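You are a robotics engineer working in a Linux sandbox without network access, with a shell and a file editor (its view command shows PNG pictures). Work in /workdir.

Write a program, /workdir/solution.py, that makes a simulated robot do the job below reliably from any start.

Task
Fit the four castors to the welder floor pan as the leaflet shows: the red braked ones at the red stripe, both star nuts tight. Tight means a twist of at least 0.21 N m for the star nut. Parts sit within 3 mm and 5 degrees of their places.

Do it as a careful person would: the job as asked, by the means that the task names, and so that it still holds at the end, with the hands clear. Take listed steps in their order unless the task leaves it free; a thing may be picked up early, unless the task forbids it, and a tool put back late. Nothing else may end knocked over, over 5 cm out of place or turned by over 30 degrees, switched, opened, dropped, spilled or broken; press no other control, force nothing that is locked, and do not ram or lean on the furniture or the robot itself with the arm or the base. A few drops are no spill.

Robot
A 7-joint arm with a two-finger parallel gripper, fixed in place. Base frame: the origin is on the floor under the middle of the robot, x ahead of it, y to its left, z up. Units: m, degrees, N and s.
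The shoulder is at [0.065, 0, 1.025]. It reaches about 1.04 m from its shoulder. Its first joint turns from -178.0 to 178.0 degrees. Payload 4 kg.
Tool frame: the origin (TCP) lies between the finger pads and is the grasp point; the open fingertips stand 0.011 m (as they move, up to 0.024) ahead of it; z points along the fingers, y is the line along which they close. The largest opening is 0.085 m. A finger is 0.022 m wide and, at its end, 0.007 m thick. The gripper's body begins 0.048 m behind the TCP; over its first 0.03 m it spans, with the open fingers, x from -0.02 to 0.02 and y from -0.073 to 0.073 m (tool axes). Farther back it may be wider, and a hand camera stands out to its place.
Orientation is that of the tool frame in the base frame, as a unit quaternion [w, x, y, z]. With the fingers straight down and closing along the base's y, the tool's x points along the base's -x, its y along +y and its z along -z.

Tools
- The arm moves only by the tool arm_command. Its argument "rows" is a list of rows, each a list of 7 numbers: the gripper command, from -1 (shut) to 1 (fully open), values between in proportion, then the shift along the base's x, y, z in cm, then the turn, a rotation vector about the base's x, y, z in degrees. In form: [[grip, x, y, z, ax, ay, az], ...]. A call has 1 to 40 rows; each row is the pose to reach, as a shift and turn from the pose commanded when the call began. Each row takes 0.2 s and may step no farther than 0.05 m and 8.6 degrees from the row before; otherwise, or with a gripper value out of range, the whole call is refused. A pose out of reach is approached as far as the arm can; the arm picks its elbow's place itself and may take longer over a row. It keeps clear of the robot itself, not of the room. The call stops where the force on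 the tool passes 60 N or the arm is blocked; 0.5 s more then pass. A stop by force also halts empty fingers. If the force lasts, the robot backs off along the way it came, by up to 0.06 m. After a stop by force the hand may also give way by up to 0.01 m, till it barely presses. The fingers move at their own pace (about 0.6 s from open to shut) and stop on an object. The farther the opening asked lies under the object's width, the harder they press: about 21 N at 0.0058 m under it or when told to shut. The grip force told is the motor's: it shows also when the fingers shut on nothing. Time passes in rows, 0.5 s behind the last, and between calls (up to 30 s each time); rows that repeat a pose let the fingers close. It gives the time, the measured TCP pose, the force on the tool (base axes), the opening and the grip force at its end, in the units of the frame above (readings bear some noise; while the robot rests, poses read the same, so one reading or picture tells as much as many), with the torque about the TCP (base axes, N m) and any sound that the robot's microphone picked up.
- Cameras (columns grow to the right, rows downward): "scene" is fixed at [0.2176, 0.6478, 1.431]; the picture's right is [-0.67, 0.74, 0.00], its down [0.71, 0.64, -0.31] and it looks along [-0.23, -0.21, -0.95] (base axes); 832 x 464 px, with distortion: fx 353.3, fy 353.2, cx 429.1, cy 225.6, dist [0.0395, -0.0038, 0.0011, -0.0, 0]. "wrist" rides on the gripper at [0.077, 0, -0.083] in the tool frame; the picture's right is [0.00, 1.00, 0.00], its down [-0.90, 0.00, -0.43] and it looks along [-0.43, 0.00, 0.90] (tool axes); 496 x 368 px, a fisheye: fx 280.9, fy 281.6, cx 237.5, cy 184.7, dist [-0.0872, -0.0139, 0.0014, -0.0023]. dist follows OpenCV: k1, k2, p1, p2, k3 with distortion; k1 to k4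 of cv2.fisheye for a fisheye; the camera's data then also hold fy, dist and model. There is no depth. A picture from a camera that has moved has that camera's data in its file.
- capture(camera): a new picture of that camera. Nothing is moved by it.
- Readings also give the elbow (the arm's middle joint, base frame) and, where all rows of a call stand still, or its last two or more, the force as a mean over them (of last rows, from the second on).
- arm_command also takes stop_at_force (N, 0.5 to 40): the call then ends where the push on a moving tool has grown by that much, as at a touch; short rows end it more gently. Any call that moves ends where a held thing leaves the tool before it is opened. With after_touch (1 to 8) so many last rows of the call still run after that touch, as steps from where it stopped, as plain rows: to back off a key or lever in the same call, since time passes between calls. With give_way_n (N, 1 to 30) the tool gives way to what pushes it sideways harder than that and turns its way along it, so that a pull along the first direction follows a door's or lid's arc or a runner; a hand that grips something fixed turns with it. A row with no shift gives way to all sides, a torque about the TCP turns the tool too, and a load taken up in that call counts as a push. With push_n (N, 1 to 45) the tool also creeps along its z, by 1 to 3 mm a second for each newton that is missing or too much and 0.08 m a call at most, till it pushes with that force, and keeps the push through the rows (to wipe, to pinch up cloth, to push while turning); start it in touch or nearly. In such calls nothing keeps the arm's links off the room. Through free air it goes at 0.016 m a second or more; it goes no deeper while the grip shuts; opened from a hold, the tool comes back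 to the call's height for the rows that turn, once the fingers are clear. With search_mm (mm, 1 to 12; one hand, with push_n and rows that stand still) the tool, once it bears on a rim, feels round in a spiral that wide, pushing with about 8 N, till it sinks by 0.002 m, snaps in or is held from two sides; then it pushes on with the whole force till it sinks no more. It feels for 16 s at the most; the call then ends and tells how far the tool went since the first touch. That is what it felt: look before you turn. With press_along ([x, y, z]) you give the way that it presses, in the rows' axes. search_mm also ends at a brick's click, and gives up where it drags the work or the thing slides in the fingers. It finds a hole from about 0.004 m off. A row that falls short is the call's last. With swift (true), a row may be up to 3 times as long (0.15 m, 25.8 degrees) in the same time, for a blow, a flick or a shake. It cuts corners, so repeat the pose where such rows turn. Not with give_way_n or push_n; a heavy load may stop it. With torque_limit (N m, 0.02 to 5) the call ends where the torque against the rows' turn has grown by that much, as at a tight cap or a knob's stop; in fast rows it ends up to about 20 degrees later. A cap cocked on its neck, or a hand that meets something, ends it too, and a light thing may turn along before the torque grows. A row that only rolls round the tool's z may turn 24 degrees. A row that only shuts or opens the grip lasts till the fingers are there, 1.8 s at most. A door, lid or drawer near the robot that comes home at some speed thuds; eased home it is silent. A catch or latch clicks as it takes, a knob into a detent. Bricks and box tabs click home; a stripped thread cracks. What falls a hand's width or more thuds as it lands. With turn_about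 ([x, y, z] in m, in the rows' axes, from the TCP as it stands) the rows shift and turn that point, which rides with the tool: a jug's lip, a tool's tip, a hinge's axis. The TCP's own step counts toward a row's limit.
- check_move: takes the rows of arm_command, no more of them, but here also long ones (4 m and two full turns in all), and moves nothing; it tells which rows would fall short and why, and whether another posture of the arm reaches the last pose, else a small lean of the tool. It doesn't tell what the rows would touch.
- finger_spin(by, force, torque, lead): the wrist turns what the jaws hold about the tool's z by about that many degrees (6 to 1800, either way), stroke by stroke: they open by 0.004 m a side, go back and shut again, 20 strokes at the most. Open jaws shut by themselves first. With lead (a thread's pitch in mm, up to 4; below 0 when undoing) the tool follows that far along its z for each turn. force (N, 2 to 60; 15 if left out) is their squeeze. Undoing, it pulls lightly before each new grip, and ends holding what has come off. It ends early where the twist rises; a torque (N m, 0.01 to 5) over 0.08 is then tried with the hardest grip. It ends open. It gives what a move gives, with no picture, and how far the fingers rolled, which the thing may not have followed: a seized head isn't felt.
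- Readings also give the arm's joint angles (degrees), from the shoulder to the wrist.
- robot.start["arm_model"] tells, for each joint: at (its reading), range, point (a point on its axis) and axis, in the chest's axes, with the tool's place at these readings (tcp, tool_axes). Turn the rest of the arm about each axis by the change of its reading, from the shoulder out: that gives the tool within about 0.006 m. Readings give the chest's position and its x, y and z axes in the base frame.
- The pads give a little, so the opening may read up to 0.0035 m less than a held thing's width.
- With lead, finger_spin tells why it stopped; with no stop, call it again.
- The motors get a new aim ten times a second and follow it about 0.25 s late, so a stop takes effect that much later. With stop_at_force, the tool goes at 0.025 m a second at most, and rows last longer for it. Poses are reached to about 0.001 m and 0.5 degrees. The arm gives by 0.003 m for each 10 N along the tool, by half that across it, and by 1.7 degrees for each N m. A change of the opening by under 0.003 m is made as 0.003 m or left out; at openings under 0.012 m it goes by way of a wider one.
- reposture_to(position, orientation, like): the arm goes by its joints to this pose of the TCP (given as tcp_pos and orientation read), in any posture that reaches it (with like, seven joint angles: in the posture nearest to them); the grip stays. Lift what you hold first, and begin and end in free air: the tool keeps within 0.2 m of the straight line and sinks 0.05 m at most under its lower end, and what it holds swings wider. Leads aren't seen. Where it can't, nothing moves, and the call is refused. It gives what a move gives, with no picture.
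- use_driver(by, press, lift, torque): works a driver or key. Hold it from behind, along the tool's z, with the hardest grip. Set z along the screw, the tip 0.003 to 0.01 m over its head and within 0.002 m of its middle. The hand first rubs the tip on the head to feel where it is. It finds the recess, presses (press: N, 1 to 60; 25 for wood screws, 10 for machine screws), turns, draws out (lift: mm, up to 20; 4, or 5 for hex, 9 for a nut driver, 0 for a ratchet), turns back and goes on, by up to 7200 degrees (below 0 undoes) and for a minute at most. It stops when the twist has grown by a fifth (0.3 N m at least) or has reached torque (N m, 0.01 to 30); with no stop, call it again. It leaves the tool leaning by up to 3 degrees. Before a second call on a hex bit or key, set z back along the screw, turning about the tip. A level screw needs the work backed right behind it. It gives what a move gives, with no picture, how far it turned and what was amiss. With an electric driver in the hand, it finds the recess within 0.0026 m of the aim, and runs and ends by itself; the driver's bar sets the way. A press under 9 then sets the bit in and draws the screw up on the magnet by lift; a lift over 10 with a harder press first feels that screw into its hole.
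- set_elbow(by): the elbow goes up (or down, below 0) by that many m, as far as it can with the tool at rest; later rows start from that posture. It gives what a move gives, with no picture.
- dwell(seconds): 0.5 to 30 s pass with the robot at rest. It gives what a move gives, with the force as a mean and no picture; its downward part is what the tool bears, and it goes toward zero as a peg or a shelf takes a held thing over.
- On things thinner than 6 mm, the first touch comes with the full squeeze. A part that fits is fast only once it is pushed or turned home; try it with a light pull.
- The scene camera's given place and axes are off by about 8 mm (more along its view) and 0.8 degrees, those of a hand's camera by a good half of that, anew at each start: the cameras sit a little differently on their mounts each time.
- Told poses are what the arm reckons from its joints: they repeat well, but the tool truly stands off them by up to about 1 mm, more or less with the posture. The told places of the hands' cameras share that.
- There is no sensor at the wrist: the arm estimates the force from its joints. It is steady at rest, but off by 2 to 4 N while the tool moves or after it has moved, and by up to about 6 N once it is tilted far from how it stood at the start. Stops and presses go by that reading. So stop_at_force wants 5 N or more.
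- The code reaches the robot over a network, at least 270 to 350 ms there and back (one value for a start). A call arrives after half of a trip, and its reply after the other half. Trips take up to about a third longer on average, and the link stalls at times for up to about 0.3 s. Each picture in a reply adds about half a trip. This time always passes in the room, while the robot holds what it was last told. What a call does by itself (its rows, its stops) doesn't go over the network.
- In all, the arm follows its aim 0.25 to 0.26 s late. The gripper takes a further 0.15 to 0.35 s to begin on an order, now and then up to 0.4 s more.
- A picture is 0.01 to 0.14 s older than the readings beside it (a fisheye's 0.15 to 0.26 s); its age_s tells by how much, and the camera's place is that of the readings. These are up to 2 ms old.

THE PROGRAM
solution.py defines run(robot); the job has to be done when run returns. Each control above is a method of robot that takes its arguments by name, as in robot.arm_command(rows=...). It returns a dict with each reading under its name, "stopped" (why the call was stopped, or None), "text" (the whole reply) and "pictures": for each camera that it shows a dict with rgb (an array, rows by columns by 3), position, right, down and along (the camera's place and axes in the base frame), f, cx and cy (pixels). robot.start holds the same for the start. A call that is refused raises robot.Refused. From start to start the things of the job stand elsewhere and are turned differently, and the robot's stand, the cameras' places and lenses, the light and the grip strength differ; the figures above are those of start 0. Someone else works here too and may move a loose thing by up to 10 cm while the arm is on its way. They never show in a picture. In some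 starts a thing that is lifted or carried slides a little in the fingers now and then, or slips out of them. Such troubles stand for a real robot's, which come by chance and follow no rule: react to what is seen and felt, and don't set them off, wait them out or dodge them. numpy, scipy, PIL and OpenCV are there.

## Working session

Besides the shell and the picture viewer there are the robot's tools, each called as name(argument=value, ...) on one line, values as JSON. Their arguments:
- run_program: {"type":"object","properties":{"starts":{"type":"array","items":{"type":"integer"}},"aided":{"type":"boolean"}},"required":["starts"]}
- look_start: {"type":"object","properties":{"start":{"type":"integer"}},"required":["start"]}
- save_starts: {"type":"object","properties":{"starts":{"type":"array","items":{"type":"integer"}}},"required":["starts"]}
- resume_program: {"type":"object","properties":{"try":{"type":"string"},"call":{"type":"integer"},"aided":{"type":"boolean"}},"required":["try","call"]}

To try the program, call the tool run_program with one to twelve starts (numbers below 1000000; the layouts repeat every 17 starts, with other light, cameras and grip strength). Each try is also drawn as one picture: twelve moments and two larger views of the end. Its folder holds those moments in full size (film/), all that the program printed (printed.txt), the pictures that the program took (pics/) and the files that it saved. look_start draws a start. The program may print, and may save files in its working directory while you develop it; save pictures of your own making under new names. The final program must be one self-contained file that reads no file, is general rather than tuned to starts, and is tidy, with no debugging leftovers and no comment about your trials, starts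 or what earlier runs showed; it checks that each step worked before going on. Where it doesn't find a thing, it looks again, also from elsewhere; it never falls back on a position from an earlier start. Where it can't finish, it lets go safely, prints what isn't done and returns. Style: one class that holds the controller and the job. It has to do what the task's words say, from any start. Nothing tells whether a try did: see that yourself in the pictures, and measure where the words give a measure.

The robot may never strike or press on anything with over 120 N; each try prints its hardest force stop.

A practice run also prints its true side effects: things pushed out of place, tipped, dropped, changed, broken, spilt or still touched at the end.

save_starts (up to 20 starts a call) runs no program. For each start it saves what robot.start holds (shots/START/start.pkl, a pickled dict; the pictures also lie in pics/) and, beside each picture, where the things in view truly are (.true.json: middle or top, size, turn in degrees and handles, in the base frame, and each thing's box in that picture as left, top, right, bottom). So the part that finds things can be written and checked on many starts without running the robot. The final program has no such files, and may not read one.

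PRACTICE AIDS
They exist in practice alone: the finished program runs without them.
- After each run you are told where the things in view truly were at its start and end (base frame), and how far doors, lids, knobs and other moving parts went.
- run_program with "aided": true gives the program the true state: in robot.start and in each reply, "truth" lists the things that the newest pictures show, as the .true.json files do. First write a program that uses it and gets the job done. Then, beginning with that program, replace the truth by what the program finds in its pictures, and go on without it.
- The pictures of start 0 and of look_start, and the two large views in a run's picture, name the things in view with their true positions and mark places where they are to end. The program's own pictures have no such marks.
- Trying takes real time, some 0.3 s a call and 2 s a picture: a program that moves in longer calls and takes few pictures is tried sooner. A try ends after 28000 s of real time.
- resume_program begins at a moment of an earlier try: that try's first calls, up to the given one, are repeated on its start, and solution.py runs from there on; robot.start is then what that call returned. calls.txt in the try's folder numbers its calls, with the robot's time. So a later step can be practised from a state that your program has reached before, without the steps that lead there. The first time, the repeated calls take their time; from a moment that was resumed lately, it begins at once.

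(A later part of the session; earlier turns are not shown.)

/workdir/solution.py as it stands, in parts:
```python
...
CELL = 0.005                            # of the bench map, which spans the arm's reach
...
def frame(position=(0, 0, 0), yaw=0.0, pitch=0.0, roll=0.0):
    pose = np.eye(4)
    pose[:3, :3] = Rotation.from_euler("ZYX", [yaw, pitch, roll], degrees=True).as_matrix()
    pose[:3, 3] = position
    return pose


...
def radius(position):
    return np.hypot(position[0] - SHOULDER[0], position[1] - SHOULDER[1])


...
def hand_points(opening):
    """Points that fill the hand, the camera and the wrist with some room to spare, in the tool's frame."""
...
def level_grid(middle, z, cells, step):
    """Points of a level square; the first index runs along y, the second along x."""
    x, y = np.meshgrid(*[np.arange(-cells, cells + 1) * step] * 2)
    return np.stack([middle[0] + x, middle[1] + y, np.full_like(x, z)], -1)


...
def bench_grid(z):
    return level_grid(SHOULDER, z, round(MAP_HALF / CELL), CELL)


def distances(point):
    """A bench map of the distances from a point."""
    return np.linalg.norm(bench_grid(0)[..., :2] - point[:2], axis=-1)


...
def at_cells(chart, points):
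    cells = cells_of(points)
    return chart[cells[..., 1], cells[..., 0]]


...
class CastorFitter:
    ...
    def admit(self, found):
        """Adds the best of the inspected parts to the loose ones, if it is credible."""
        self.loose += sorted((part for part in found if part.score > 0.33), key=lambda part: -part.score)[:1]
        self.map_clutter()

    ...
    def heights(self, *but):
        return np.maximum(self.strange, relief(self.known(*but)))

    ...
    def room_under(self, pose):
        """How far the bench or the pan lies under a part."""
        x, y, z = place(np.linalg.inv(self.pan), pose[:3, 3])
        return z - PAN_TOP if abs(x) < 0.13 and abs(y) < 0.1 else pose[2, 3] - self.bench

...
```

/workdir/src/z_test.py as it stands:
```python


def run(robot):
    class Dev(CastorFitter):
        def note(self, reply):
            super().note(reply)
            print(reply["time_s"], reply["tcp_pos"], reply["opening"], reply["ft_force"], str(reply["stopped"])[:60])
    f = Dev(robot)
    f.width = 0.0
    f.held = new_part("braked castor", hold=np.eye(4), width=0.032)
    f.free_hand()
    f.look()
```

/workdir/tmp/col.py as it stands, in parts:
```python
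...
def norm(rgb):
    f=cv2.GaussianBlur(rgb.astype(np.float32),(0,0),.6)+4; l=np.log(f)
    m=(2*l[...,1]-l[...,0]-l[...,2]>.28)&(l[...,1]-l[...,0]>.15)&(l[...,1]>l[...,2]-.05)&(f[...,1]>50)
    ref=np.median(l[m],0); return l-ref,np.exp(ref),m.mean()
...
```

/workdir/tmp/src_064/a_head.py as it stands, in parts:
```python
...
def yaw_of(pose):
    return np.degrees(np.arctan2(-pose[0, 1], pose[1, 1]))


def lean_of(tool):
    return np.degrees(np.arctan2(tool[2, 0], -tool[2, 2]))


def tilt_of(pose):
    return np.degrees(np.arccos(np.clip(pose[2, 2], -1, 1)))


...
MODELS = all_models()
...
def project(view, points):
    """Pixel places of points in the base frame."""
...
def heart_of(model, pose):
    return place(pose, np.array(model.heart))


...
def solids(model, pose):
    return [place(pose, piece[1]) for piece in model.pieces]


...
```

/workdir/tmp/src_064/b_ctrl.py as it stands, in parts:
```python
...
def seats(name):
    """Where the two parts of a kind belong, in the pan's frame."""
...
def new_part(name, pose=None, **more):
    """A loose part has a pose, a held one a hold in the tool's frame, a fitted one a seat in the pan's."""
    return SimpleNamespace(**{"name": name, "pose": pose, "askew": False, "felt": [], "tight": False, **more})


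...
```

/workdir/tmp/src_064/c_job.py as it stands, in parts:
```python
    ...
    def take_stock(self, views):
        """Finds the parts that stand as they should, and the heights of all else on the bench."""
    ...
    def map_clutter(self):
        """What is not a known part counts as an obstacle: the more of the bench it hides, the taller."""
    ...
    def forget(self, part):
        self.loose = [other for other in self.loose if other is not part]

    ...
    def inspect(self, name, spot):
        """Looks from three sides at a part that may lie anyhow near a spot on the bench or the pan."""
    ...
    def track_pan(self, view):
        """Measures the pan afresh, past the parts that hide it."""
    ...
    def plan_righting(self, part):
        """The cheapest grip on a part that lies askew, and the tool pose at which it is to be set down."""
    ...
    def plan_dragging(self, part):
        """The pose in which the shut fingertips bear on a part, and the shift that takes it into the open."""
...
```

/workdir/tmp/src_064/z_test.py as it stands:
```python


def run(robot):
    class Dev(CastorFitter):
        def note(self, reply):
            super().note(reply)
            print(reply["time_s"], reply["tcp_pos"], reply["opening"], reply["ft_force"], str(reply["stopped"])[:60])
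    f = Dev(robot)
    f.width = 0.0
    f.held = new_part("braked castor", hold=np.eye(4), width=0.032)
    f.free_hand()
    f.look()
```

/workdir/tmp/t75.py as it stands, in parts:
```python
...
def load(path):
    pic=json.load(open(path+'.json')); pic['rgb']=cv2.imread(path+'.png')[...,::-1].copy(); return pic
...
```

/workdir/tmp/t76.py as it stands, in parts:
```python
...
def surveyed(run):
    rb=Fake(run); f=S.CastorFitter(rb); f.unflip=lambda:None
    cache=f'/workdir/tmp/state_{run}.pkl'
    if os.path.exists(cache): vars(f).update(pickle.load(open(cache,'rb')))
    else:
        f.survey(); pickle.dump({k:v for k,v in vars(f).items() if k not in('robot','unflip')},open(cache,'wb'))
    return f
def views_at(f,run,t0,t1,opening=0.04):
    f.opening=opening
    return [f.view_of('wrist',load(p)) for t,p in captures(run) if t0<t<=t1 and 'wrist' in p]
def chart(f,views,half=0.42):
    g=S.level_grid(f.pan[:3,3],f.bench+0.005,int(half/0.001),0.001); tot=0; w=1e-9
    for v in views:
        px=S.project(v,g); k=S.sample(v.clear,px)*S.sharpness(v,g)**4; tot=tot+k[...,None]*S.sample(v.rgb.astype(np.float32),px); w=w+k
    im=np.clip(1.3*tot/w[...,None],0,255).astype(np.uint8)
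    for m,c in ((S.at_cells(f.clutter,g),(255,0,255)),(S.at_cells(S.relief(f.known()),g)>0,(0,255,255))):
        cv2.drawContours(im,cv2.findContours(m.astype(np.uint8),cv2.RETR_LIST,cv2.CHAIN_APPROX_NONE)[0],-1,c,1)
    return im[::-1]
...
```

```bash
cd /workdir/tmp; cat t76.py; cat t83.py; cat mkdev.py; cat ed.py; sed -n 295,375p ../runs/064_start256/calls.txt | cut -c1-150
```

```text
# rebuild the state of a final-build run from its pictures
from t75 import *
import os
def captures(run):
    t=[float(l.split()[1]) for l in open(f'/workdir/runs/{run}/calls.txt') if l.split()[-1]=='capture']
    p=sorted(glob.glob(f'/workdir/runs/{run}/pics/*.png'),key=lambda p:int(p.split('/')[-1].split('_')[0]))[2:]
    assert len(t)==len(p),(len(t),len(p))
    return [(a,b[:-4]) for a,b in zip(t,p)]
def surveyed(run):
    rb=Fake(run); f=S.CastorFitter(rb); f.unflip=lambda:None
    cache=f'/workdir/tmp/state_{run}.pkl'
    if os.path.exists(cache): vars(f).update(pickle.load(open(cache,'rb')))
    else:
        f.survey(); pickle.dump({k:v for k,v in vars(f).items() if k not in('robot','unflip')},open(cache,'wb'))
    return f
def views_at(f,run,t0,t1,opening=0.04):
    f.opening=opening
    return [f.view_of('wrist',load(p)) for t,p in captures(run) if t0<t<=t1 and 'wrist' in p]
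def chart(f,views,half=0.42):
    g=S.level_grid(f.pan[:3,3],f.bench+0.005,int(half/0.001),0.001); tot=0; w=1e-9
    for v in views:
        px=S.project(v,g); k=S.sample(v.clear,px)*S.sharpness(v,g)**4; tot=tot+k[...,None]*S.sample(v.rgb.astype(np.float32),px); w=w+k
    im=np.clip(1.3*tot/w[...,None],0,255).astype(np.uint8)
    for m,c in ((S.at_cells(f.clutter,g),(255,0,255)),(S.at_cells(S.relief(f.known()),g)>0,(0,255,255))):
        cv2.drawContours(im,cv2.findContours(m.astype(np.uint8),cv2.RETR_LIST,cv2.CHAIN_APPROX_NONE)[0],-1,c,1)
    return im[::-1]
if __name__=='__main__':
    ims=[]
    for run,spans,done in (('037_start202',[(666,706),(706,749)],1),('037_start203',[(904,942),(1055,1095)],None)):
        f=surveyed(run); print(run,[(p.name[:6],p.pose[:2,3].round(3).tolist()) for p in f.loose])
        f.loose=[p for p in f.loose if p.name in('washer','washer rest','star nut')]
        f.fitted=[S.new_part(n,seat=s) for n in S.ORDER[:3] for s in S.seats(n)]
        if done: f.fitted.append(S.new_part('washer',seat=S.seats('washer')[0])); f.forget(min(f.lying('washer'),key=lambda p:p.pose[1,3]))
        for t0,t1 in spans:
            views=views_at(f,run,t0,t1); f.track_pan(views[4]); f.take_stock(views)
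            print(t0,len(views),[(p.name[:8],p.pose[:3,3].round(3).tolist()) for p in f.loose],[round(f.plan_fitting(p).cost,1) for p in f.lying('washer')])
            ims.append(chart(f,views))
    cv2.imwrite('m.png',np.vstack([np.hstack(ims[:2]),np.hstack(ims[2:])])[...,::-1])
from t76 import *
np.set_printoptions(precision=3,suppress=True)
def dump(f,name): pickle.dump({k:v for k,v in vars(f).items() if k in('mount','bench','tints','pan','calibrated','loose','fitted','outline','foreign','clutter','strange')},open(name,'wb'))
run='039_start227'; f=surveyed(run)
f.fitted=[S.new_part(n,seat=s) for n in S.ORDER[:2] for s in S.seats(n)]
f.loose=[p for p in f.loose if p.name not in S.CASTORS and not (p.name=='clamp bar' and p.pose[0,3]>0.3)]
views=views_at(f,run,922,952); f.track_pan(views[4]); dump(f,'dev_227.pkl'); f.take_stock(views)
for t0,t1 in ((960,977),(1135,1154)):
    vs=views_at(f,run,t0,t1); it=iter(vs); f.look_from=lambda tool: next(it)
    p=f.inspect('clamp bar',np.array([0.349,0.301,f.bench])); print(p.score,p.askew,S.heart_of(S.MODELS[p.name],p.pose),S.tilt_of(p.pose),S.yaw_of(p.pose),p.pose[:3,2])
f.admit([p]); g,end=f.plan_righting(p); print(g.width,g.cost,S.lean_of(g.tool),g.end,S.yaw_of(g.tool),(np.linalg.inv(p.pose)@g.tool)[:3,3],S.tilt_of(end@g.hold))
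print('tips in bar frame',S.place(np.linalg.inv(p.pose)@g.tool,np.array([(x,0,S.fingertip(g.width)) for x in(-.011,.011)])))
t,s=f.plan_dragging(p); print('drag',t[:3,3],S.lean_of(t),s)
run='039_start231'; f=surveyed(run)
f.fitted=[S.new_part(n,seat=s) for n in S.ORDER[:3] for s in S.seats(n)]
f.loose=[p for p in f.loose if p.name in('washer rest','star nut') or (p.name=='washer' and p.pose[0,3]>0.32)]
views=views_at(f,run,476,515); f.track_pan(views[4]); dump(f,'dev_231.pkl'); f.take_stock(views)
for p in f.lying('washer'):
    print(p.pose[:3,3],f.may_lean(p),f.plan_fitting(p).cost)
    t,s=f.plan_dragging(p); print('drag',t[:3,3],S.lean_of(t),S.twist_of(t),s)
for room in (0,0.0065):
    print(room,[(round(s,2),p[:2,3]) for s,p in S.rings(views,f.pan[:3,3]+(0.02+room)*S.UP,0.17)[:5]])
import sys,base64,zlib
blob=base64.b64encode(zlib.compress(open(sys.argv[1],'rb').read())).decode()
stop=sys.argv[2]
open('/workdir/src/z_test.py','w').write(f'''

def run(robot):
    import pickle, base64, zlib
    class Dev(CastorFitter):
        def attempt(self, step):
            if len(self.fitted) >= {stop}:
                raise SystemExit
            super().attempt(step)
            print(round(self.reply["time_s"]), "loose", [(p.name[:6], p.pose[:3, 3].round(3).tolist(), p.askew) for p in self.loose if p.name != "washer rest"], "fitted", len(self.fitted))
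        def send(self, poses, widths=None, **o):
            super().send(poses, widths, **o)
            if "push_n" in o or o.get("stop_at_force", 99) < 8:
                print("  ", o, np.round(self.tool[:3, 3], 4), self.reply["ft_force"], self.opening, str(self.reply["stopped"])[:40])
    f = Dev(robot)
    vars(f).update(pickle.loads(zlib.decompress(base64.b64decode("{blob}"))))
    f.astray = True
    f.setbacks = 10
    try:
        f.work()
    except SystemExit:
        pass
''')
def sub(path, pairs):
    s=open(path).read()
    for old,new in pairs:
        assert s.count(old)==1,(s.count(old),old)
        s=s.replace(old,new)
    open(path,'w').write(s)
def between(path,a,b):
    s=open(path).read(); i=s.index(a); return s[i:s.index(b,i)]
A,B,C='/workdir/src/a_head.py','/workdir/src/b_ctrl.py','/workdir/src/c_job.py'
295 628.1 s arm_command
296 628.4 s capture
297 647.4 s arm_command
298 649.3 s arm_command
299 649.6 s capture
300 652.0 s arm_command
301 654.0 s arm_command
302 656.5 s arm_command
303 656.8 s capture
304 659.2 s arm_command
305 661.0 s arm_command
306 661.4 s capture
307 684.3 s arm_command
308 685.7 s set_elbow
309 687.6 s arm_command
310 689.4 s set_elbow
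311 689.7 s capture
312 692.0 s arm_command
313 694.1 s arm_command
314 696.5 s arm_command
315 698.3 s set_elbow
316 698.7 s capture
317 701.0 s arm_command
318 702.9 s arm_command
319 703.2 s capture
320 725.5 s arm_command
321 726.9 s arm_command
322 728.2 s arm_command
323 728.5 s capture
324 730.2 s arm_command
325 730.6 s capture
326 732.9 s arm_command
327 734.4 s set_elbow
328 735.9 s arm_command
329 736.2 s capture
330 738.5 s arm_command
331 740.6 s arm_command
332 742.6 s arm_command
333 743.0 s capture
334 745.4 s arm_command
335 747.1 s arm_command
336 747.4 s capture
337 750.2 s arm_command
338 750.5 s capture
339 753.8 s arm_command
340 754.1 s capture
341 776.0 s arm_command
342 777.4 s set_elbow
343 779.2 s arm_command
344 779.6 s capture
345 782.0 s arm_command
346 784.0 s arm_command
347 786.5 s arm_command
348 786.8 s capture
349 789.2 s arm_command
350 791.1 s arm_command
351 791.4 s capture
352 813.7 s arm_command
353 814.0 s capture
354 816.4 s arm_command
355 818.7 s arm_command
356 821.1 s arm_command
357 821.5 s capture
358 823.8 s arm_command
359 825.6 s arm_command
360 826.0 s capture
361 845.3 s arm_command
362 846.7 s set_elbow
363 848.8 s arm_command
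364 850.4 s set_elbow
365 852.1 s arm_command
366 852.4 s capture
367 854.7 s arm_command
368 856.8 s arm_command
369 859.2 s arm_command
370 859.6 s capture
371 862.0 s arm_command
372 863.8 s arm_command
373 864.2 s capture
374 882.4 s arm_command
375 883.9 s arm_command
```

```bash
cd /workdir; sed -n 1,352p src/b_ctrl.py
```

```text
# ---------------------------------------------------------------- the arm's reach

def wrist_of(tool):
    return tool[:3, 3] - HAND_LENGTH * tool[:3, 2]


def stretch(tool):
    return np.linalg.norm(wrist_of(tool) - SHOULDER)


def bend_of(tool):
    """How far the hand is bent down from the line of the forearm, with the elbow up."""
    reach = stretch(tool)
    droop = np.arccos(np.clip((reach ** 2 + FOREARM ** 2 - UPPER_ARM ** 2) / (2 * reach * FOREARM), -1, 1))
    slope = np.arcsin((wrist_of(tool) - SHOULDER)[2] / reach) - droop
    down = np.sin(slope) * direction(azimuth(wrist_of(tool))) - np.cos(slope) * UP
    return np.degrees(np.arcsin(tool[:3, 2] @ down))


def twist_of(tool):
    """About the last joint's angle: 0 with the camera on the far side of the hand."""
    return wrap(yaw_of(tool) - azimuth(wrist_of(tool)) + 180)


def drawn_in(tool, limit=0.69):
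    """The pose, moved along the line from the shoulder until it is well within reach."""
    outward = direction(azimuth(tool[:3, 3]))
    for _ in range(80):
        if stretch(tool) > limit:
            tool = shifted(tool, -0.005 * outward)
        elif stretch(tool) < WRIST_RANGE[0] + 0.03 or bend_of(tool) < LEAST_BEND:
            tool = shifted(tool, 0.005 * outward)
    return tool


def aimed(point, distance, twist, lean):
    """A tool pose from which the wrist camera looks at the point."""
    tool = tool_frame(point, azimuth(point) + twist - 180, lean)
    return drawn_in(tool @ frame(-distance * CAMERA_AXES[2] - CAMERA_IN_TOOL))


def swung(tool, position, most):
    """The pose taken to another place with the twist of the wrist unchanged and a lean of at most so much."""
    heading = yaw_of(tool) + azimuth(position) - azimuth(tool[:3, 3])
    return tool_frame(position, heading, np.clip(lean_of(tool), -most, most))


def facing_out(position):
    """The hand upright at this place, with its wrist untwisted."""
    return tool_frame(position, azimuth(position) - 180)


def at_height(pose, z):
    return shifted(pose, (z - pose[2, 3]) * UP)


def grips(name, underneath):
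    """Ways to hold a part that has this much room under it, the least leaning first.

    The hand leans only about the line of closing, so that the pads stay flat on the part.
    A castor is held by its fork; held by its tread it swings, which will do for fetching it.
    A washer that lies flat is pinched between the low corners of leaning fingertips."""
    flat = name == "washer" and underneath < WASHER
    leans = sorted(range(-MOST_LEAN, MOST_LEAN + 1, 5), key=abs)
    for lean in (lean for lean in leans if abs(lean) >= 15 * flat):
        for heading in range(0, 360, 90 if name in CASTORS else 15):
            square = heading % 180 == 0
            if name in CASTORS:
                width, steady, cost = (FORK, True, 0) if square else (TREAD, False, 2)
                tool = tool_frame((0.008, 0, 0.0375) if square else (0.014, 0, 0.0445), heading, lean)
                tool = tool @ frame((0, 0, -0.0045))
            else:
                width, steady, cost = WIDTHS[name], True, 0.7 * (name == "clamp bar" and not square)
                lowest = {"clamp bar": 0.002 if square else BAR + 0.0015, "star nut": 0.002,
                          "washer": max(-0.006, 0.0004 - underneath)}[name]
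                aside = 0.0105 * np.sign(lean) if flat else 0.005 * np.clip(lean / 20, -1, 1)
                tool = tool_frame((0, 0, lowest + (0.011 - abs(aside)) * np.sin(np.radians(abs(lean)))), heading, lean)
                tool = tool @ frame((aside, 0, -fingertip(width)))
            yield SimpleNamespace(tool=tool, width=width, steady=steady, cost=cost + (lean / 25) ** 2 + abs(lean) / 25)


def righting_grips(name, pose, floor):
    """Ways to take a part that lies askew, each with the way it then hangs and the lean and twists to set it down at.

    A castor swings upright under its wheel. What lies on its side is tipped most of the way back; where there is
    no room for that, it is first only moved and laid across the arm, a castor also by the edges of its plate."""
    model, tilt = MODELS[name], tilt_of(pose)
    heart, yaw = heart_of(model, pose), yaw_of(pose)
    hanging = frame(heart, yaw) @ frame(np.negative(model.heart))

    def ways(headings, width, past, price, change=0, cost=0, aim=heart, twists=range(-90, 91, 45)):
        for heading, lean in itertools.product(headings, range(-MOST_LEAN, MOST_LEAN + 1, 5)):
            tool = tool_frame(aim, heading, lean) @ frame((0, 0, past - fingertip(width)))
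            tool = shifted(tool, max(0, floor + 0.0025 - lowest_tip(tool, width)) * UP)
            if name == "clamp bar" and change:          # the fingers have to pass the bar's arms
                tool = shifted(tool, (BAR + 0.0025 - lowest_tip(np.linalg.inv(pose) @ tool, width)) * pose[:3, 2])
            if abs(lean + change) <= MOST_LEAN:
                yield SimpleNamespace(tool=tool, width=width, hold=np.linalg.inv(tool) @ hanging, end=lean + change,
                                      twists=twists, cost=cost + price * (lean ** 2 + (lean + change) ** 2) / 2000)
    if name in CASTORS and abs(pose[2, 1]) < 0.6:
        yield from ways((yaw, yaw + 180), WHEEL, -0.015, 2 + tilt / 20)
        yield from ways((yaw + 90, yaw + 270) if tilt < 30 else (), TREAD, 0.008, 4)
    elif tilt < 40:
        yield from ways((yaw, yaw + 180) if model.period else (), WIDTHS[name], 0.003, 1)
        yield from ways(range(0, 360, 15), WIDTHS[name], 0.003, 1, cost=3)
    else:
        hanging, top = pose, np.degrees(np.arctan2(pose[1, 2], pose[0, 2]))
        width, change = (TREAD, min(tilt - 15, 80)) if name in CASTORS else (WIDTHS[name], 60)
        past = 0.004 if name == "star nut" else 0.008
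        yield from ways([top], width, past, 1, -change)
        yield from ways([top + 180], width, past, 1, change)
        yield from ways(() if name == "clamp bar" else (top, top + 180), width, 0.6 * past, 4, cost=8, twists=(-90, 90))
        if name in CASTORS:
            plate = place(pose, -0.005 * UP)
            yield from ways((top, top + 180), PLATE_SIDE, 0.002, 6, cost=10, aim=plate, twists=(-90, 90))
        else:
            yield from ways((top + 90, top + 270), model.height, past, 4, cost=10, twists=(0,))


def lowest_tip(tool, opening):
    return place(tool, np.array([(x, 0, fingertip(opening)) for x in (-0.011, 0.011)]))[:, 2].min()


def seats(name):
    """Where the two parts of a kind belong, in the pan's frame."""
    if name in CASTORS:
        x = -STUD_X if name == "braked castor" else STUD_X
        return [frame((x, side * SEAT_Y, PAN_TOP), side * 90) for side in (-1, 1)]
    z = PAN_TOP + PLATE + {"clamp bar": 0, "washer": BOSS, "star nut": BOSS + WASHER}[name]
    return [frame((side * STUD_X, 0, z), 90 + BAR_DRAG) for side in (-1, 1)]


def alike(name, pose):
    """Poses in which the part looks the same."""
    return turns_of(pose, np.arange(0, 360, MODELS[name].period or 15))


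def turning_grip(lean):
    """The hold on a star nut that sits on its washer, with the nut in the middle of the pads."""
    slope = np.sin(np.radians(lean))
    tips = tool_frame((0, 0, 0.002 + 0.003 * slope), 0, lean)
    return tips @ frame((0.004 * slope, 0, -fingertip(WIDTHS["star nut"])))


def bears(felt):
    """Whether the torques felt in the strokes show, beyond their noise, a nut that stands more than is asked."""
    latest = np.array(felt[RUN_DOWN:])[::-1]
    beyond = np.maximum(latest - TIGHT, 0)
    return bool(np.any((np.cumsum(latest - 0.05) > 0.4) & (np.cumsum(beyond > 0) >= 2) & (np.cumsum(beyond) > 0.08)))


def leeway(name):
    """How much the opening may vary with a good hold; on a castor it does with the place of the axle on the pads."""
    return 0.007 if name in CASTORS else 0.004


def new_part(name, pose=None, **more):
    """A loose part has a pose, a held one a hold in the tool's frame, a fitted one a seat in the pan's."""
    return SimpleNamespace(**{"name": name, "pose": pose, "askew": False, "felt": [], "tight": False, **more})


class CastorFitter:
    """The controller and the job. A step that does not work raises RuntimeError and is tried again."""

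    def __init__(self, robot):
        self.robot = robot
        self.mount = np.zeros(6)                # error of the wrist camera's mount
        self.skew = np.zeros(3)                 # from the tool's told place to that which the camera's implies
        self.bench = BENCH_GUESS
        self.tints = {}
        self.pan = None
        self.calibrated = self.astray = False
        self.setbacks = 0
        self.loose, self.fitted, self.misses = [], [], []
        self.held = None
        self.last_held = None                   # where the hand last had a part
        self.outline = None                     # of the bench
        self.foreign = relief([]) > 0           # map of what else lay on it at first
        self.clutter = ~self.foreign            # the same as it is now, with all that is unseen
        self.strange = None                     # the heights of that
        self.note(robot.start)
        self.width = self.opening

    # ------------------------------------------------------------ moving

    def note(self, reply):
        self.reply = reply
        w, x, y, z = reply["orientation"]
        self.tool = frame(reply["tcp_pos"] + self.skew)
        self.tool[:3, :3] = Rotation.from_quat([x, y, z, w]).as_matrix()
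        self.opening = reply["opening"]
        if self.held or self.last_held is None:
            self.last_held = self.tool[:3, 3]

    def send(self, poses, widths=None, **options):
        rows = []
        for pose, width in zip(poses, widths or itertools.repeat(self.width)):
            grip = np.clip(2 * width / FULL_OPENING - 1, -1, 1)
            turn = Rotation.from_matrix(pose[:3, :3] @ self.tool[:3, :3].T).as_rotvec(degrees=True)
            rows.append(np.r_[grip, 100 * (pose[:3, 3] - self.tool[:3, 3]), turn].tolist())
        self.note(self.robot.arm_command(rows=rows, **options))

    def turn_to(self, target):
        """The turn about the vertical that takes the hand to the target within the wrist's range."""
        joint = self.reply["joint angles"][6]
        now = joint + wrap(twist_of(self.tool) - joint)
        change = twist_of(target) - now
        if abs(wrap(change)) < 30:
            change = wrap(change)
        return change + wrap(azimuth(wrist_of(target)) - azimuth(wrist_of(self.tool)))

    def line(self, target, turn, pace):
        start, lean, roll = self.tool[:3, 3], lean_of(self.tool), np.degrees(np.arcsin(self.tool[2, 1]))
        shift, tip = target[:3, 3] - start, lean_of(target) - lean
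        count = int(np.ceil(max(np.linalg.norm(shift) / pace, np.linalg.norm([turn, tip, roll]) / TURN_STEP, 1)))
        return [tool_frame(start + shift * k, yaw_of(self.tool) + turn * k, lean + tip * k, roll * (1 - k))
                for k in np.arange(1, count + 1) / count]

    def move(self, target, pace=0.04, rest=0, skim=False, **options):
        """A straight move; pace is the step per row, rest the number of still rows at its end."""
        while True:
            turn = self.turn_to(target)
            poses = self.line(target, turn, pace)
            poses = self.skimming(poses) if skim else poses + [target] * rest
            count = 6 if np.hypot(turn, lean_of(target) - lean_of(self.tool)) > 7 * TURN_STEP else 40
            self.send(poses[:count], **options)
            aim = poses[:count][-1]
            if self.reply["stopped"] or np.linalg.norm(aim[:3, 3] - self.tool[:3, 3]) > 0.008:
                return False
            if abs(wrap(yaw_of(aim) - yaw_of(self.tool))) > 4:
                return False
            if count >= len(poses):
                return True
            self.raise_elbow()

    def raise_elbow(self):
        """Long turns swing the elbow sideways, towards the wall; this brings it back up."""
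        side = direction(azimuth(wrist_of(self.tool)) + 90)
        if abs((np.array(self.reply["elbow"]) - SHOULDER) @ side) > 0.06:
            self.note(self.robot.set_elbow(by=0.3))

    def hub(self, z):
        """A place in the middle of the reach, towards the pan."""
        towards = self.tool if self.pan is None else self.pan
        return np.r_[SHOULDER[:2], z] + 0.5 * direction(azimuth(towards[:3, 3]))

    def unflip(self):
        """A shoulder or a wrist that is flipped over runs into its stops; this brings it back."""
        angles = self.reply["joint angles"]
        shoulder = abs(wrap(angles[0] - azimuth(wrist_of(self.tool)))) > 100
        if shoulder or abs(angles[4]) > 110:
            self.move(drawn_in(at_height(self.tool, max(self.tool[2, 3], self.bench + 0.25))), pace=0.02)
            goal = self.tuck_in() if shoulder else facing_out(self.hub(self.bench + 0.27))
            x, y, z, w = Rotation.from_matrix(goal[:3, :3]).as_quat().tolist()
            self.note(self.robot.reposture_to(position=(goal[:3, 3] - self.skew).tolist(), orientation=[w, x, y, z],
                                              like=[float(azimuth(goal[:3, 3])), 15, 0, 90, 0, 75, 0]))

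    def tuck_in(self):
        """Raises the elbow out in the open and stands the upper arm upright, where it can spin clear of the mast."""
        here, hub = self.tool[:3, 3], self.hub(self.bench + 0.27)
        outside = here + (radius(hub) - radius(here)) * direction(azimuth(hub))
        middle = (outside + hub) / 2
        inside = middle + (TUCKED - radius(middle)) * direction(azimuth(middle))
        for stop in (swung(self.tool, outside, 0), facing_out(middle), facing_out(inside)):
            self.move(stop, pace=0.02)
            self.note(self.robot.set_elbow(by=0.3))
        if abs(self.reply["joint angles"][1]) > 10:
            raise RuntimeError("the upper arm could not be stood upright")
        return facing_out(inside)

    def settle(self, target, tolerance=0.00025):
        for _ in range(3):
            if np.linalg.norm(target[:3, 3] - self.tool[:3, 3]) < tolerance:
                break
            self.move(target, rest=1)

    def jaws(self, width):
        self.width = width
        self.send([self.tool])

    # ------------------------------------------------------------ looking

    def view_of(self, camera, picture):
        tint = bench_colour(picture["rgb"])
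        if tint is not None or camera not in self.tints:
            self.tints[camera] = tint if tint is not None else np.log([80.0, 115.0, 100.0])
        mount = self.mount if camera == "wrist" else np.zeros(6)
        return make_view(picture, self.opening, mount, self.tints[camera])

    def look(self):
        reply = self.robot.capture(camera="wrist")
        view = self.view_of("wrist", reply["pictures"]["wrist"])
        self.skew = view.tool[:3, 3] - reply.get("tcp_pos", self.reply["tcp_pos"])
        self.tool = view.tool
        return view

    def overview(self):
        return self.view_of("scene", self.robot.capture(camera="scene")["pictures"]["scene"])

    def past_hand(self, view):
        """The view without the part that is held."""
        return without(view, solids(MODELS[self.held.name], view.tool @ self.held.hold)) if self.held else view

    def inland(self, tool):
        """The pose moved towards the pan until the hand is clear of what stands past the bench's ends."""
        for _ in range(20 * (self.outline is not None)):
            if at_cells(self.outline.ends, place(tool, self.hand_and_load())).any():
                tool = at_height(shifted(tool, 0.05 * (self.pan[:3, 3] - tool[:3, 3])), tool[2, 3])
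        return tool

    def look_from(self, tool):
        tool = self.inland(tool)
        self.unflip()
        if not self.move(tool, rest=1) and apart(self.tool, tool) > 0.08:
            raise RuntimeError(f"the arm did not get to its lookout ({self.reply['stopped']})")
        self.raise_elbow()
        return self.past_hand(self.look())

    def spot_pan(self, views):
        """The score and the pose of the best match for the pan."""
        model, reach, best = MODELS["pan"], distances(SHOULDER), (0.0, None)
        for guess in candidates(views, model, self.bench, (reach > 0.25) & (reach < 0.95), 10):
            if rating(best) < 0.7:
                best = max(best, recognise(best_views(views, guess[:3, 3], 2), model, guess, 0.12), key=rating)
        return best

    def calibrate(self, views):
        """Finds the wrist camera's mounting error and the pan's pose from several views of the pan."""
        model, found = MODELS["pan"], []
        for view in views:
            score, pose = recognise([view], model, self.pan, 0.035)
            pose, share, _ = fit([view], model, pose, (5, 5, 8, 1, 1, 2), spans=(4, 3, 2, 1.5))
            if score > 0.6 and share > 0.6:
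                found.append(find_edges(view, model, pose, 1.5))
        if len(found) < 3:
            raise RuntimeError("the pan was not seen well enough to calibrate the camera")

        def errors(values):
            pose = frame(values[6:9], np.degrees(values[9]))
            for f in found:
                remount(f.view, values[:6])
            return np.concatenate([edge_errors(f, pose) for f in found] + [values[:6] / 0.01])
        values = np.r_[self.mount, self.pan[:3, 3], np.radians(yaw_of(self.pan))]
        for scale in (5.0, 0.5):
            values = least_squares(errors, values, loss="soft_l1", f_scale=scale, x_scale=1e-3).x
        self.mount, self.pan, self.bench = values[:6], frame(values[6:9], np.degrees(values[9])), values[8]
        for view in views:
            remount(view, self.mount)
            view.clear = clear_pixels(view)
```

```bash
cd /workdir/tmp; cat > t84.py <<'EOF'
from t76 import *
np.set_printoptions(precision=3,suppress=True)
def dump(f,name): pickle.dump({k:v for k,v in vars(f).items() if k in('mount','bench','tints','pan','calibrated','loose','fitted','outline','foreign','clutter','strange')},open(name,'wb'))
def overlay(vs,model,pose):
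    ims=[]
    for v in vs:
        c=S.project(v,S.heart_of(model,pose)).astype(int)
        im=cv2.resize(v.rgb,None,fx=3,fy=3,interpolation=cv2.INTER_CUBIC).copy()
        for s in S.solids(model,pose)[:6]:
            cv2.polylines(im,[cv2.convexHull(np.rint(S.project(v,s)*3+1).astype(np.int32))],True,(255,0,255),1)
        im=cv2.copyMakeBorder(im,240,240,240,240,cv2.BORDER_CONSTANT)
        ims.append(im[max(0,c[1]*3):max(0,c[1]*3)+480,max(0,c[0]*3):max(0,c[0]*3)+480])
    return np.hstack(ims)
if __name__=='__main__':
    run='064_start256'; f=surveyed(run)
    print([(p.name[:6],p.pose[:2,3].round(3).tolist()) for p in f.loose])
    f.loose=[p for p in f.loose if p.name not in S.CASTORS]
    f.fitted=[S.new_part('braked castor',seat=s) for s in S.seats('braked castor')]
    f.fitted+=[S.new_part('plain castor',seat=min(S.seats('plain castor'),key=lambda s:np.linalg.norm((f.pan@s)[:2,3]-[.42,.489])))]
    views=views_at(f,run,551,590); print(len(views),f.track_pan(views[4])); dump(f,'dev_256.pkl'); f.take_stock(views)
    print([(p.name[:6],p.pose[:2,3].round(3).tolist()) for p in f.loose])
    ims=[]
    for t0,t1,spot in ((610,630,(0.195,0.72)),(645,662,(0.2,0.735)),(685,704,None)):
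        vs=views_at(f,run,t0,t1); it=iter(vs); f.look_from=lambda tool: next(it)
        if spot is None:
            spot=np.mean([ (v.position+v.axes[2]*((f.bench+0.03-v.position[2])/v.axes[2][2]))[:2] for v in vs],0)
        p=f.inspect('plain castor',np.array([*spot,f.bench])); print(spot,p.score,p.askew,S.heart_of(S.MODELS[p.name],p.pose),S.tilt_of(p.pose),S.yaw_of(p.pose),p.pose[:3,2],p.pose[:3,3])
        ims.append(overlay(vs,S.MODELS[p.name],p.pose))
        f.loose.append(p); f.map_clutter()
        g,end=f.plan_righting(p); print('righting',g and (g.width,g.cost,S.lean_of(g.tool),g.end))
        try: t,s=f.plan_dragging(p); print('drag',t[:3,3],S.lean_of(t),s)
        except Exception as e: print(e)
        f.forget(p)
    cv2.imwrite('m.png',np.vstack(ims)[...,::-1])
EOF
export OMP_NUM_THREADS=1 OPENBLAS_NUM_THREADS=1; time python t84.py
```

```text
[('braked', [0.436, 0.365]), ('braked', [0.067, 0.611]), ('plain ', [0.513, 0.407]), ('plain ', [0.24, 0.741]), ('clamp ', [0.44, 0.194]), ('clamp ', [0.169, 0.708]), ('washer', [0.202, 0.368]), ('star n', [0.387, 0.28]), ('star n', [0.082, 0.442]), ('washer', [0.178, 0.386]), ('washer', [0.224, 0.352])]
7 True
[('clamp ', [0.44, 0.193]), ('clamp ', [0.165, 0.706]), ('washer', [0.2, 0.37]), ('star n', [0.387, 0.28]), ('star n', [0.082, 0.442]), ('washer', [0.224, 0.352]), ('washer', [0.177, 0.387])]
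(0.195, 0.72) 0.4938460886478424 True [0.177 0.736 0.746] 103.36905789909977 55.796049661520726 [-0.944  0.233 -0.231] [0.22  0.74  0.754]
righting None
the plain castor cannot be reached
(0.2, 0.735) 0.4873352348804474 True [0.177 0.736 0.751] 107.13169019610498 23.890345546932103 [-0.929  0.226 -0.295] [0.22  0.739 0.758]
righting None
the plain castor cannot be reached
[0.152 0.354] 0.3041646182537079 True [0.121 0.325 0.767] 61.192271695918734 71.03614007741815 [0.471 0.739 0.482] [0.103 0.286 0.758]
righting (0.02, np.float64(0.0), np.float64(-7.016709298534876e-15), 0)
drag [0.119 0.331 0.816] -7.016709298534876e-15 [-0.066  0.22   0.   ]
real	1m58.028s
user	1m56.844s
sys	0m1.333s
```

View /workdir/tmp/m.png

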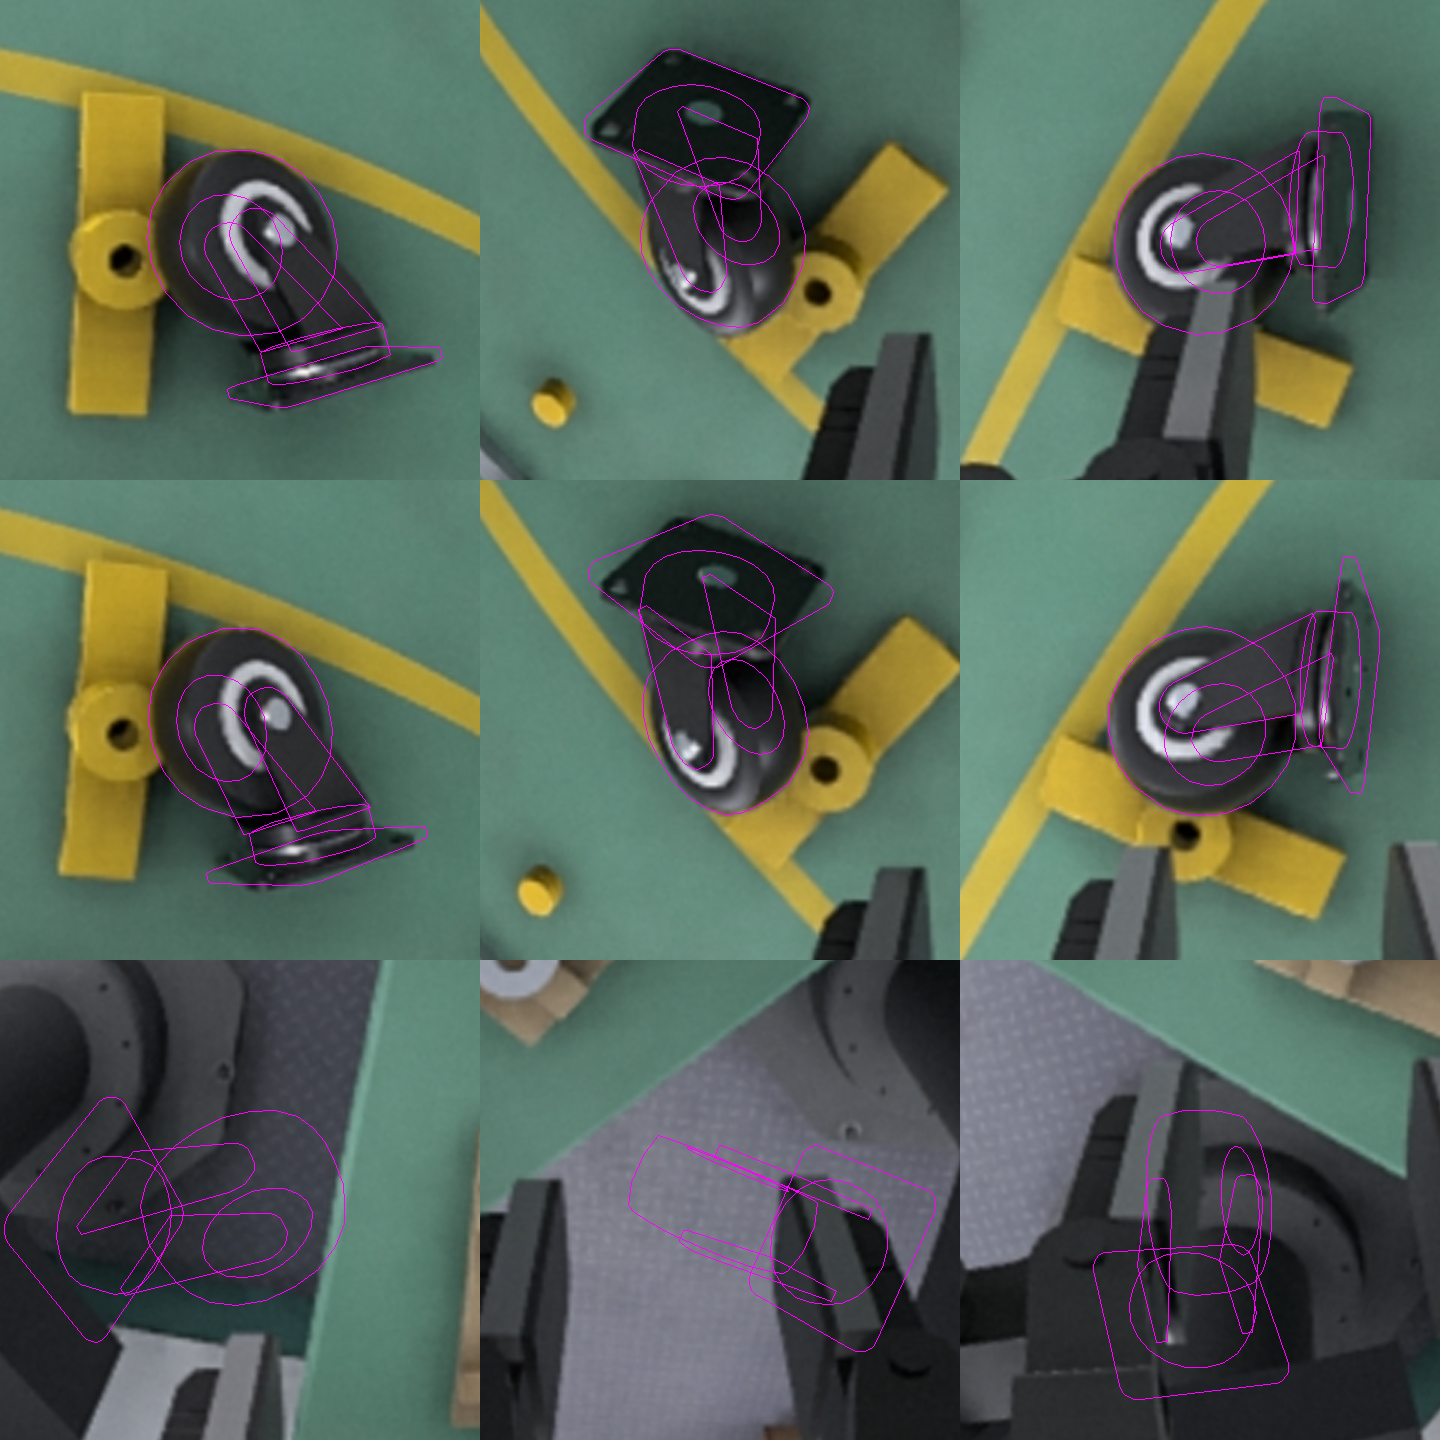

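```bash
cd /workdir/tmp; cat > t85.py <<'EOF'
from t84 import *
import itertools
from scipy import ndimage
run='064_start256'; f=surveyed(run)
if not os.path.exists('st256.pkl'):
    vars(f).update(pickle.load(open('dev_256.pkl','rb')))
    views=views_at(f,run,551,590); f.take_stock(views)
    vs=views_at(f,run,610,630); it=iter(vs); f.look_from=lambda tool: next(it)
    p=f.inspect('plain castor',np.array([0.195,0.72,f.bench])); f.admit([p]); dump(f,'st256.pkl')
vars(f).update(pickle.load(open('st256.pkl','rb')))
part=f.loose[-1]; self=f
from solution import *
model, points, obstacles = MODELS[part.name], hand_points(0.0), self.obstacles(part)
heart, body = heart_of(model, part.pose), np.vstack(solids(model, part.pose))
floor, size = heart[2] - self.room_under(frame(heart)), np.linalg.norm(body - heart, axis=1).max()
room = ndimage.distance_transform_edt(self.outline.top & (self.heights(part) < floor + 0.001)) * CELL
worth = np.minimum(room, size + 0.03) - 0.3 * distances(heart)
shift = bench_grid(heart[2]).reshape(-1, 3)[worth.argmax()] - heart
print(heart,floor,size,shift,body[:,2].max(),radius(heart),radius(heart+shift))
g=level_grid(f.pan[:3,3],f.bench,420,0.001)
im=chart(f,views_at(f,run,551,590))
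h=at_cells(f.heights(part),g)[::-1]
im2=(np.clip((h-f.bench)/0.1,0,1)*255).astype(np.uint8)
im2=np.dstack([im2]*3); im2[~at_cells(f.outline.top,g)[::-1]]=(0,0,128)
def px(p): return (int((p[0]-f.pan[0,3])*1000+420),int(420-(p[1]-f.pan[1,3])*1000))
im=np.ascontiguousarray(im)
for i in (im,im2): cv2.arrowedLine(i,px(heart),px(heart+shift),(255,0,0),2)
cv2.imwrite('m.png',np.hstack([im,im2])[...,::-1])
EOF
export OMP_NUM_THREADS=1 OPENBLAS_NUM_THREADS=1; head -30 t75.py; time python t85.py
```

```text
# smoke test of the final file on stored pictures, with a robot that goes exactly where it is told
import sys,json,pickle,glob,traceback; sys.path.insert(0,'/workdir')
import numpy as np, cv2, solution as S
from scipy.spatial.transform import Rotation as R
def load(path):
    pic=json.load(open(path+'.json')); pic['rgb']=cv2.imread(path+'.png')[...,::-1].copy(); return pic
class Fake:
    class Refused(Exception): pass
    def __init__(s,run):
        s.start=pickle.load(open('/workdir/shots/100/start.pkl','rb')); s.r={k:v for k,v in s.start.items() if k!='pictures'}; s.r['stopped']=None
        s.pics={c:[p[:-4] for p in sorted(glob.glob(f'/workdir/runs/{run}/pics/*_{c}.png'))][1:] for c in ('scene','wrist')}; s.n=0
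    def capture(s,camera):
        pic=load(s.pics[camera].pop(0)); r=dict(s.r); r['pictures']={camera:pic}
        if camera=='wrist':
            v=S.make_view(pic,0.085,np.zeros(6),np.log([80.,115,100])); x,y,z,w=R.from_matrix(v.tool[:3,:3]).as_quat()
            s.r['tcp_pos']=list(v.tool[:3,3]); s.r['orientation']=[w,x,y,z]; r.update(tcp_pos=s.r['tcp_pos'])
        return r
    def arm_command(s,rows,**o):
        row=np.array(rows[-1]); w,x,y,z=s.r['orientation']; q=(R.from_rotvec(row[4:],degrees=True)*R.from_quat([x,y,z,w])).as_quat()
        s.r=dict(s.r,tcp_pos=list(np.array(s.r['tcp_pos'])+row[1:4]/100),orientation=[q[3],*q[:3]],opening=(row[0]+1)/2*0.085 if row[0]>-1 else s.grip); s.n+=1
        return s.r
    def set_elbow(s,by): return s.r
    def reposture_to(s,**k): return s.r
if __name__=='__main__':
    rb=Fake('034_start72'); rb.grip=0.030; f=S.CastorFitter(rb); f.unflip=lambda:None
    f.survey(); print([(p.name,p.pose[:2,3].round(3)) for p in f.loose])
    f.fit_one('braked castor'); print(f.left_to_do())
    for name in S.ORDER[1:]:
        print(name,[round(f.plan_fitting(p).cost,1) for p in f.lying(name)])
    p=f.lying('plain castor')[0]; p.askew=True; print(f.plan_righting(p)[0].width)
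[0.177 0.736 0.746] 0.7304253759574811 0.060453476562940325 [0.023 0.064 0.   ] 0.7803661605095025 0.7446953211363114 0.8113106679934635Traceback (most recent call last):
  File "/workdir/tmp/t85.py", line 21, in <module>
    im=chart(f,views_at(f,run,551,590))
               ~~~~~~~~^^^^^^^^^^^^^^^
  File "/workdir/tmp/t76.py", line 18, in views_at
    return [f.view_of('wrist',load(p)) for t,p in captures(run) if t0<t<=t1 and 'wrist' in p]
                                                  ~~~~~~~~^^^^^
  File "/workdir/tmp/t76.py", line 5, in captures
    t=[float(l.split()[1]) for l in open(f'/workdir/runs/{run}/calls.txt') if l.split()[-1]=='capture']
                                    ~~~~^^^^^^^^^^^^^^^^^^^^^^^^^^^^^^^^^^
FileNotFoundError: [Errno 2] No such file or directory: '/workdir/runs/<function run at 0x7f3bab329120>/calls.txt'

real	0m53.174s
user	0m52.201s
sys	0m1.028s
```

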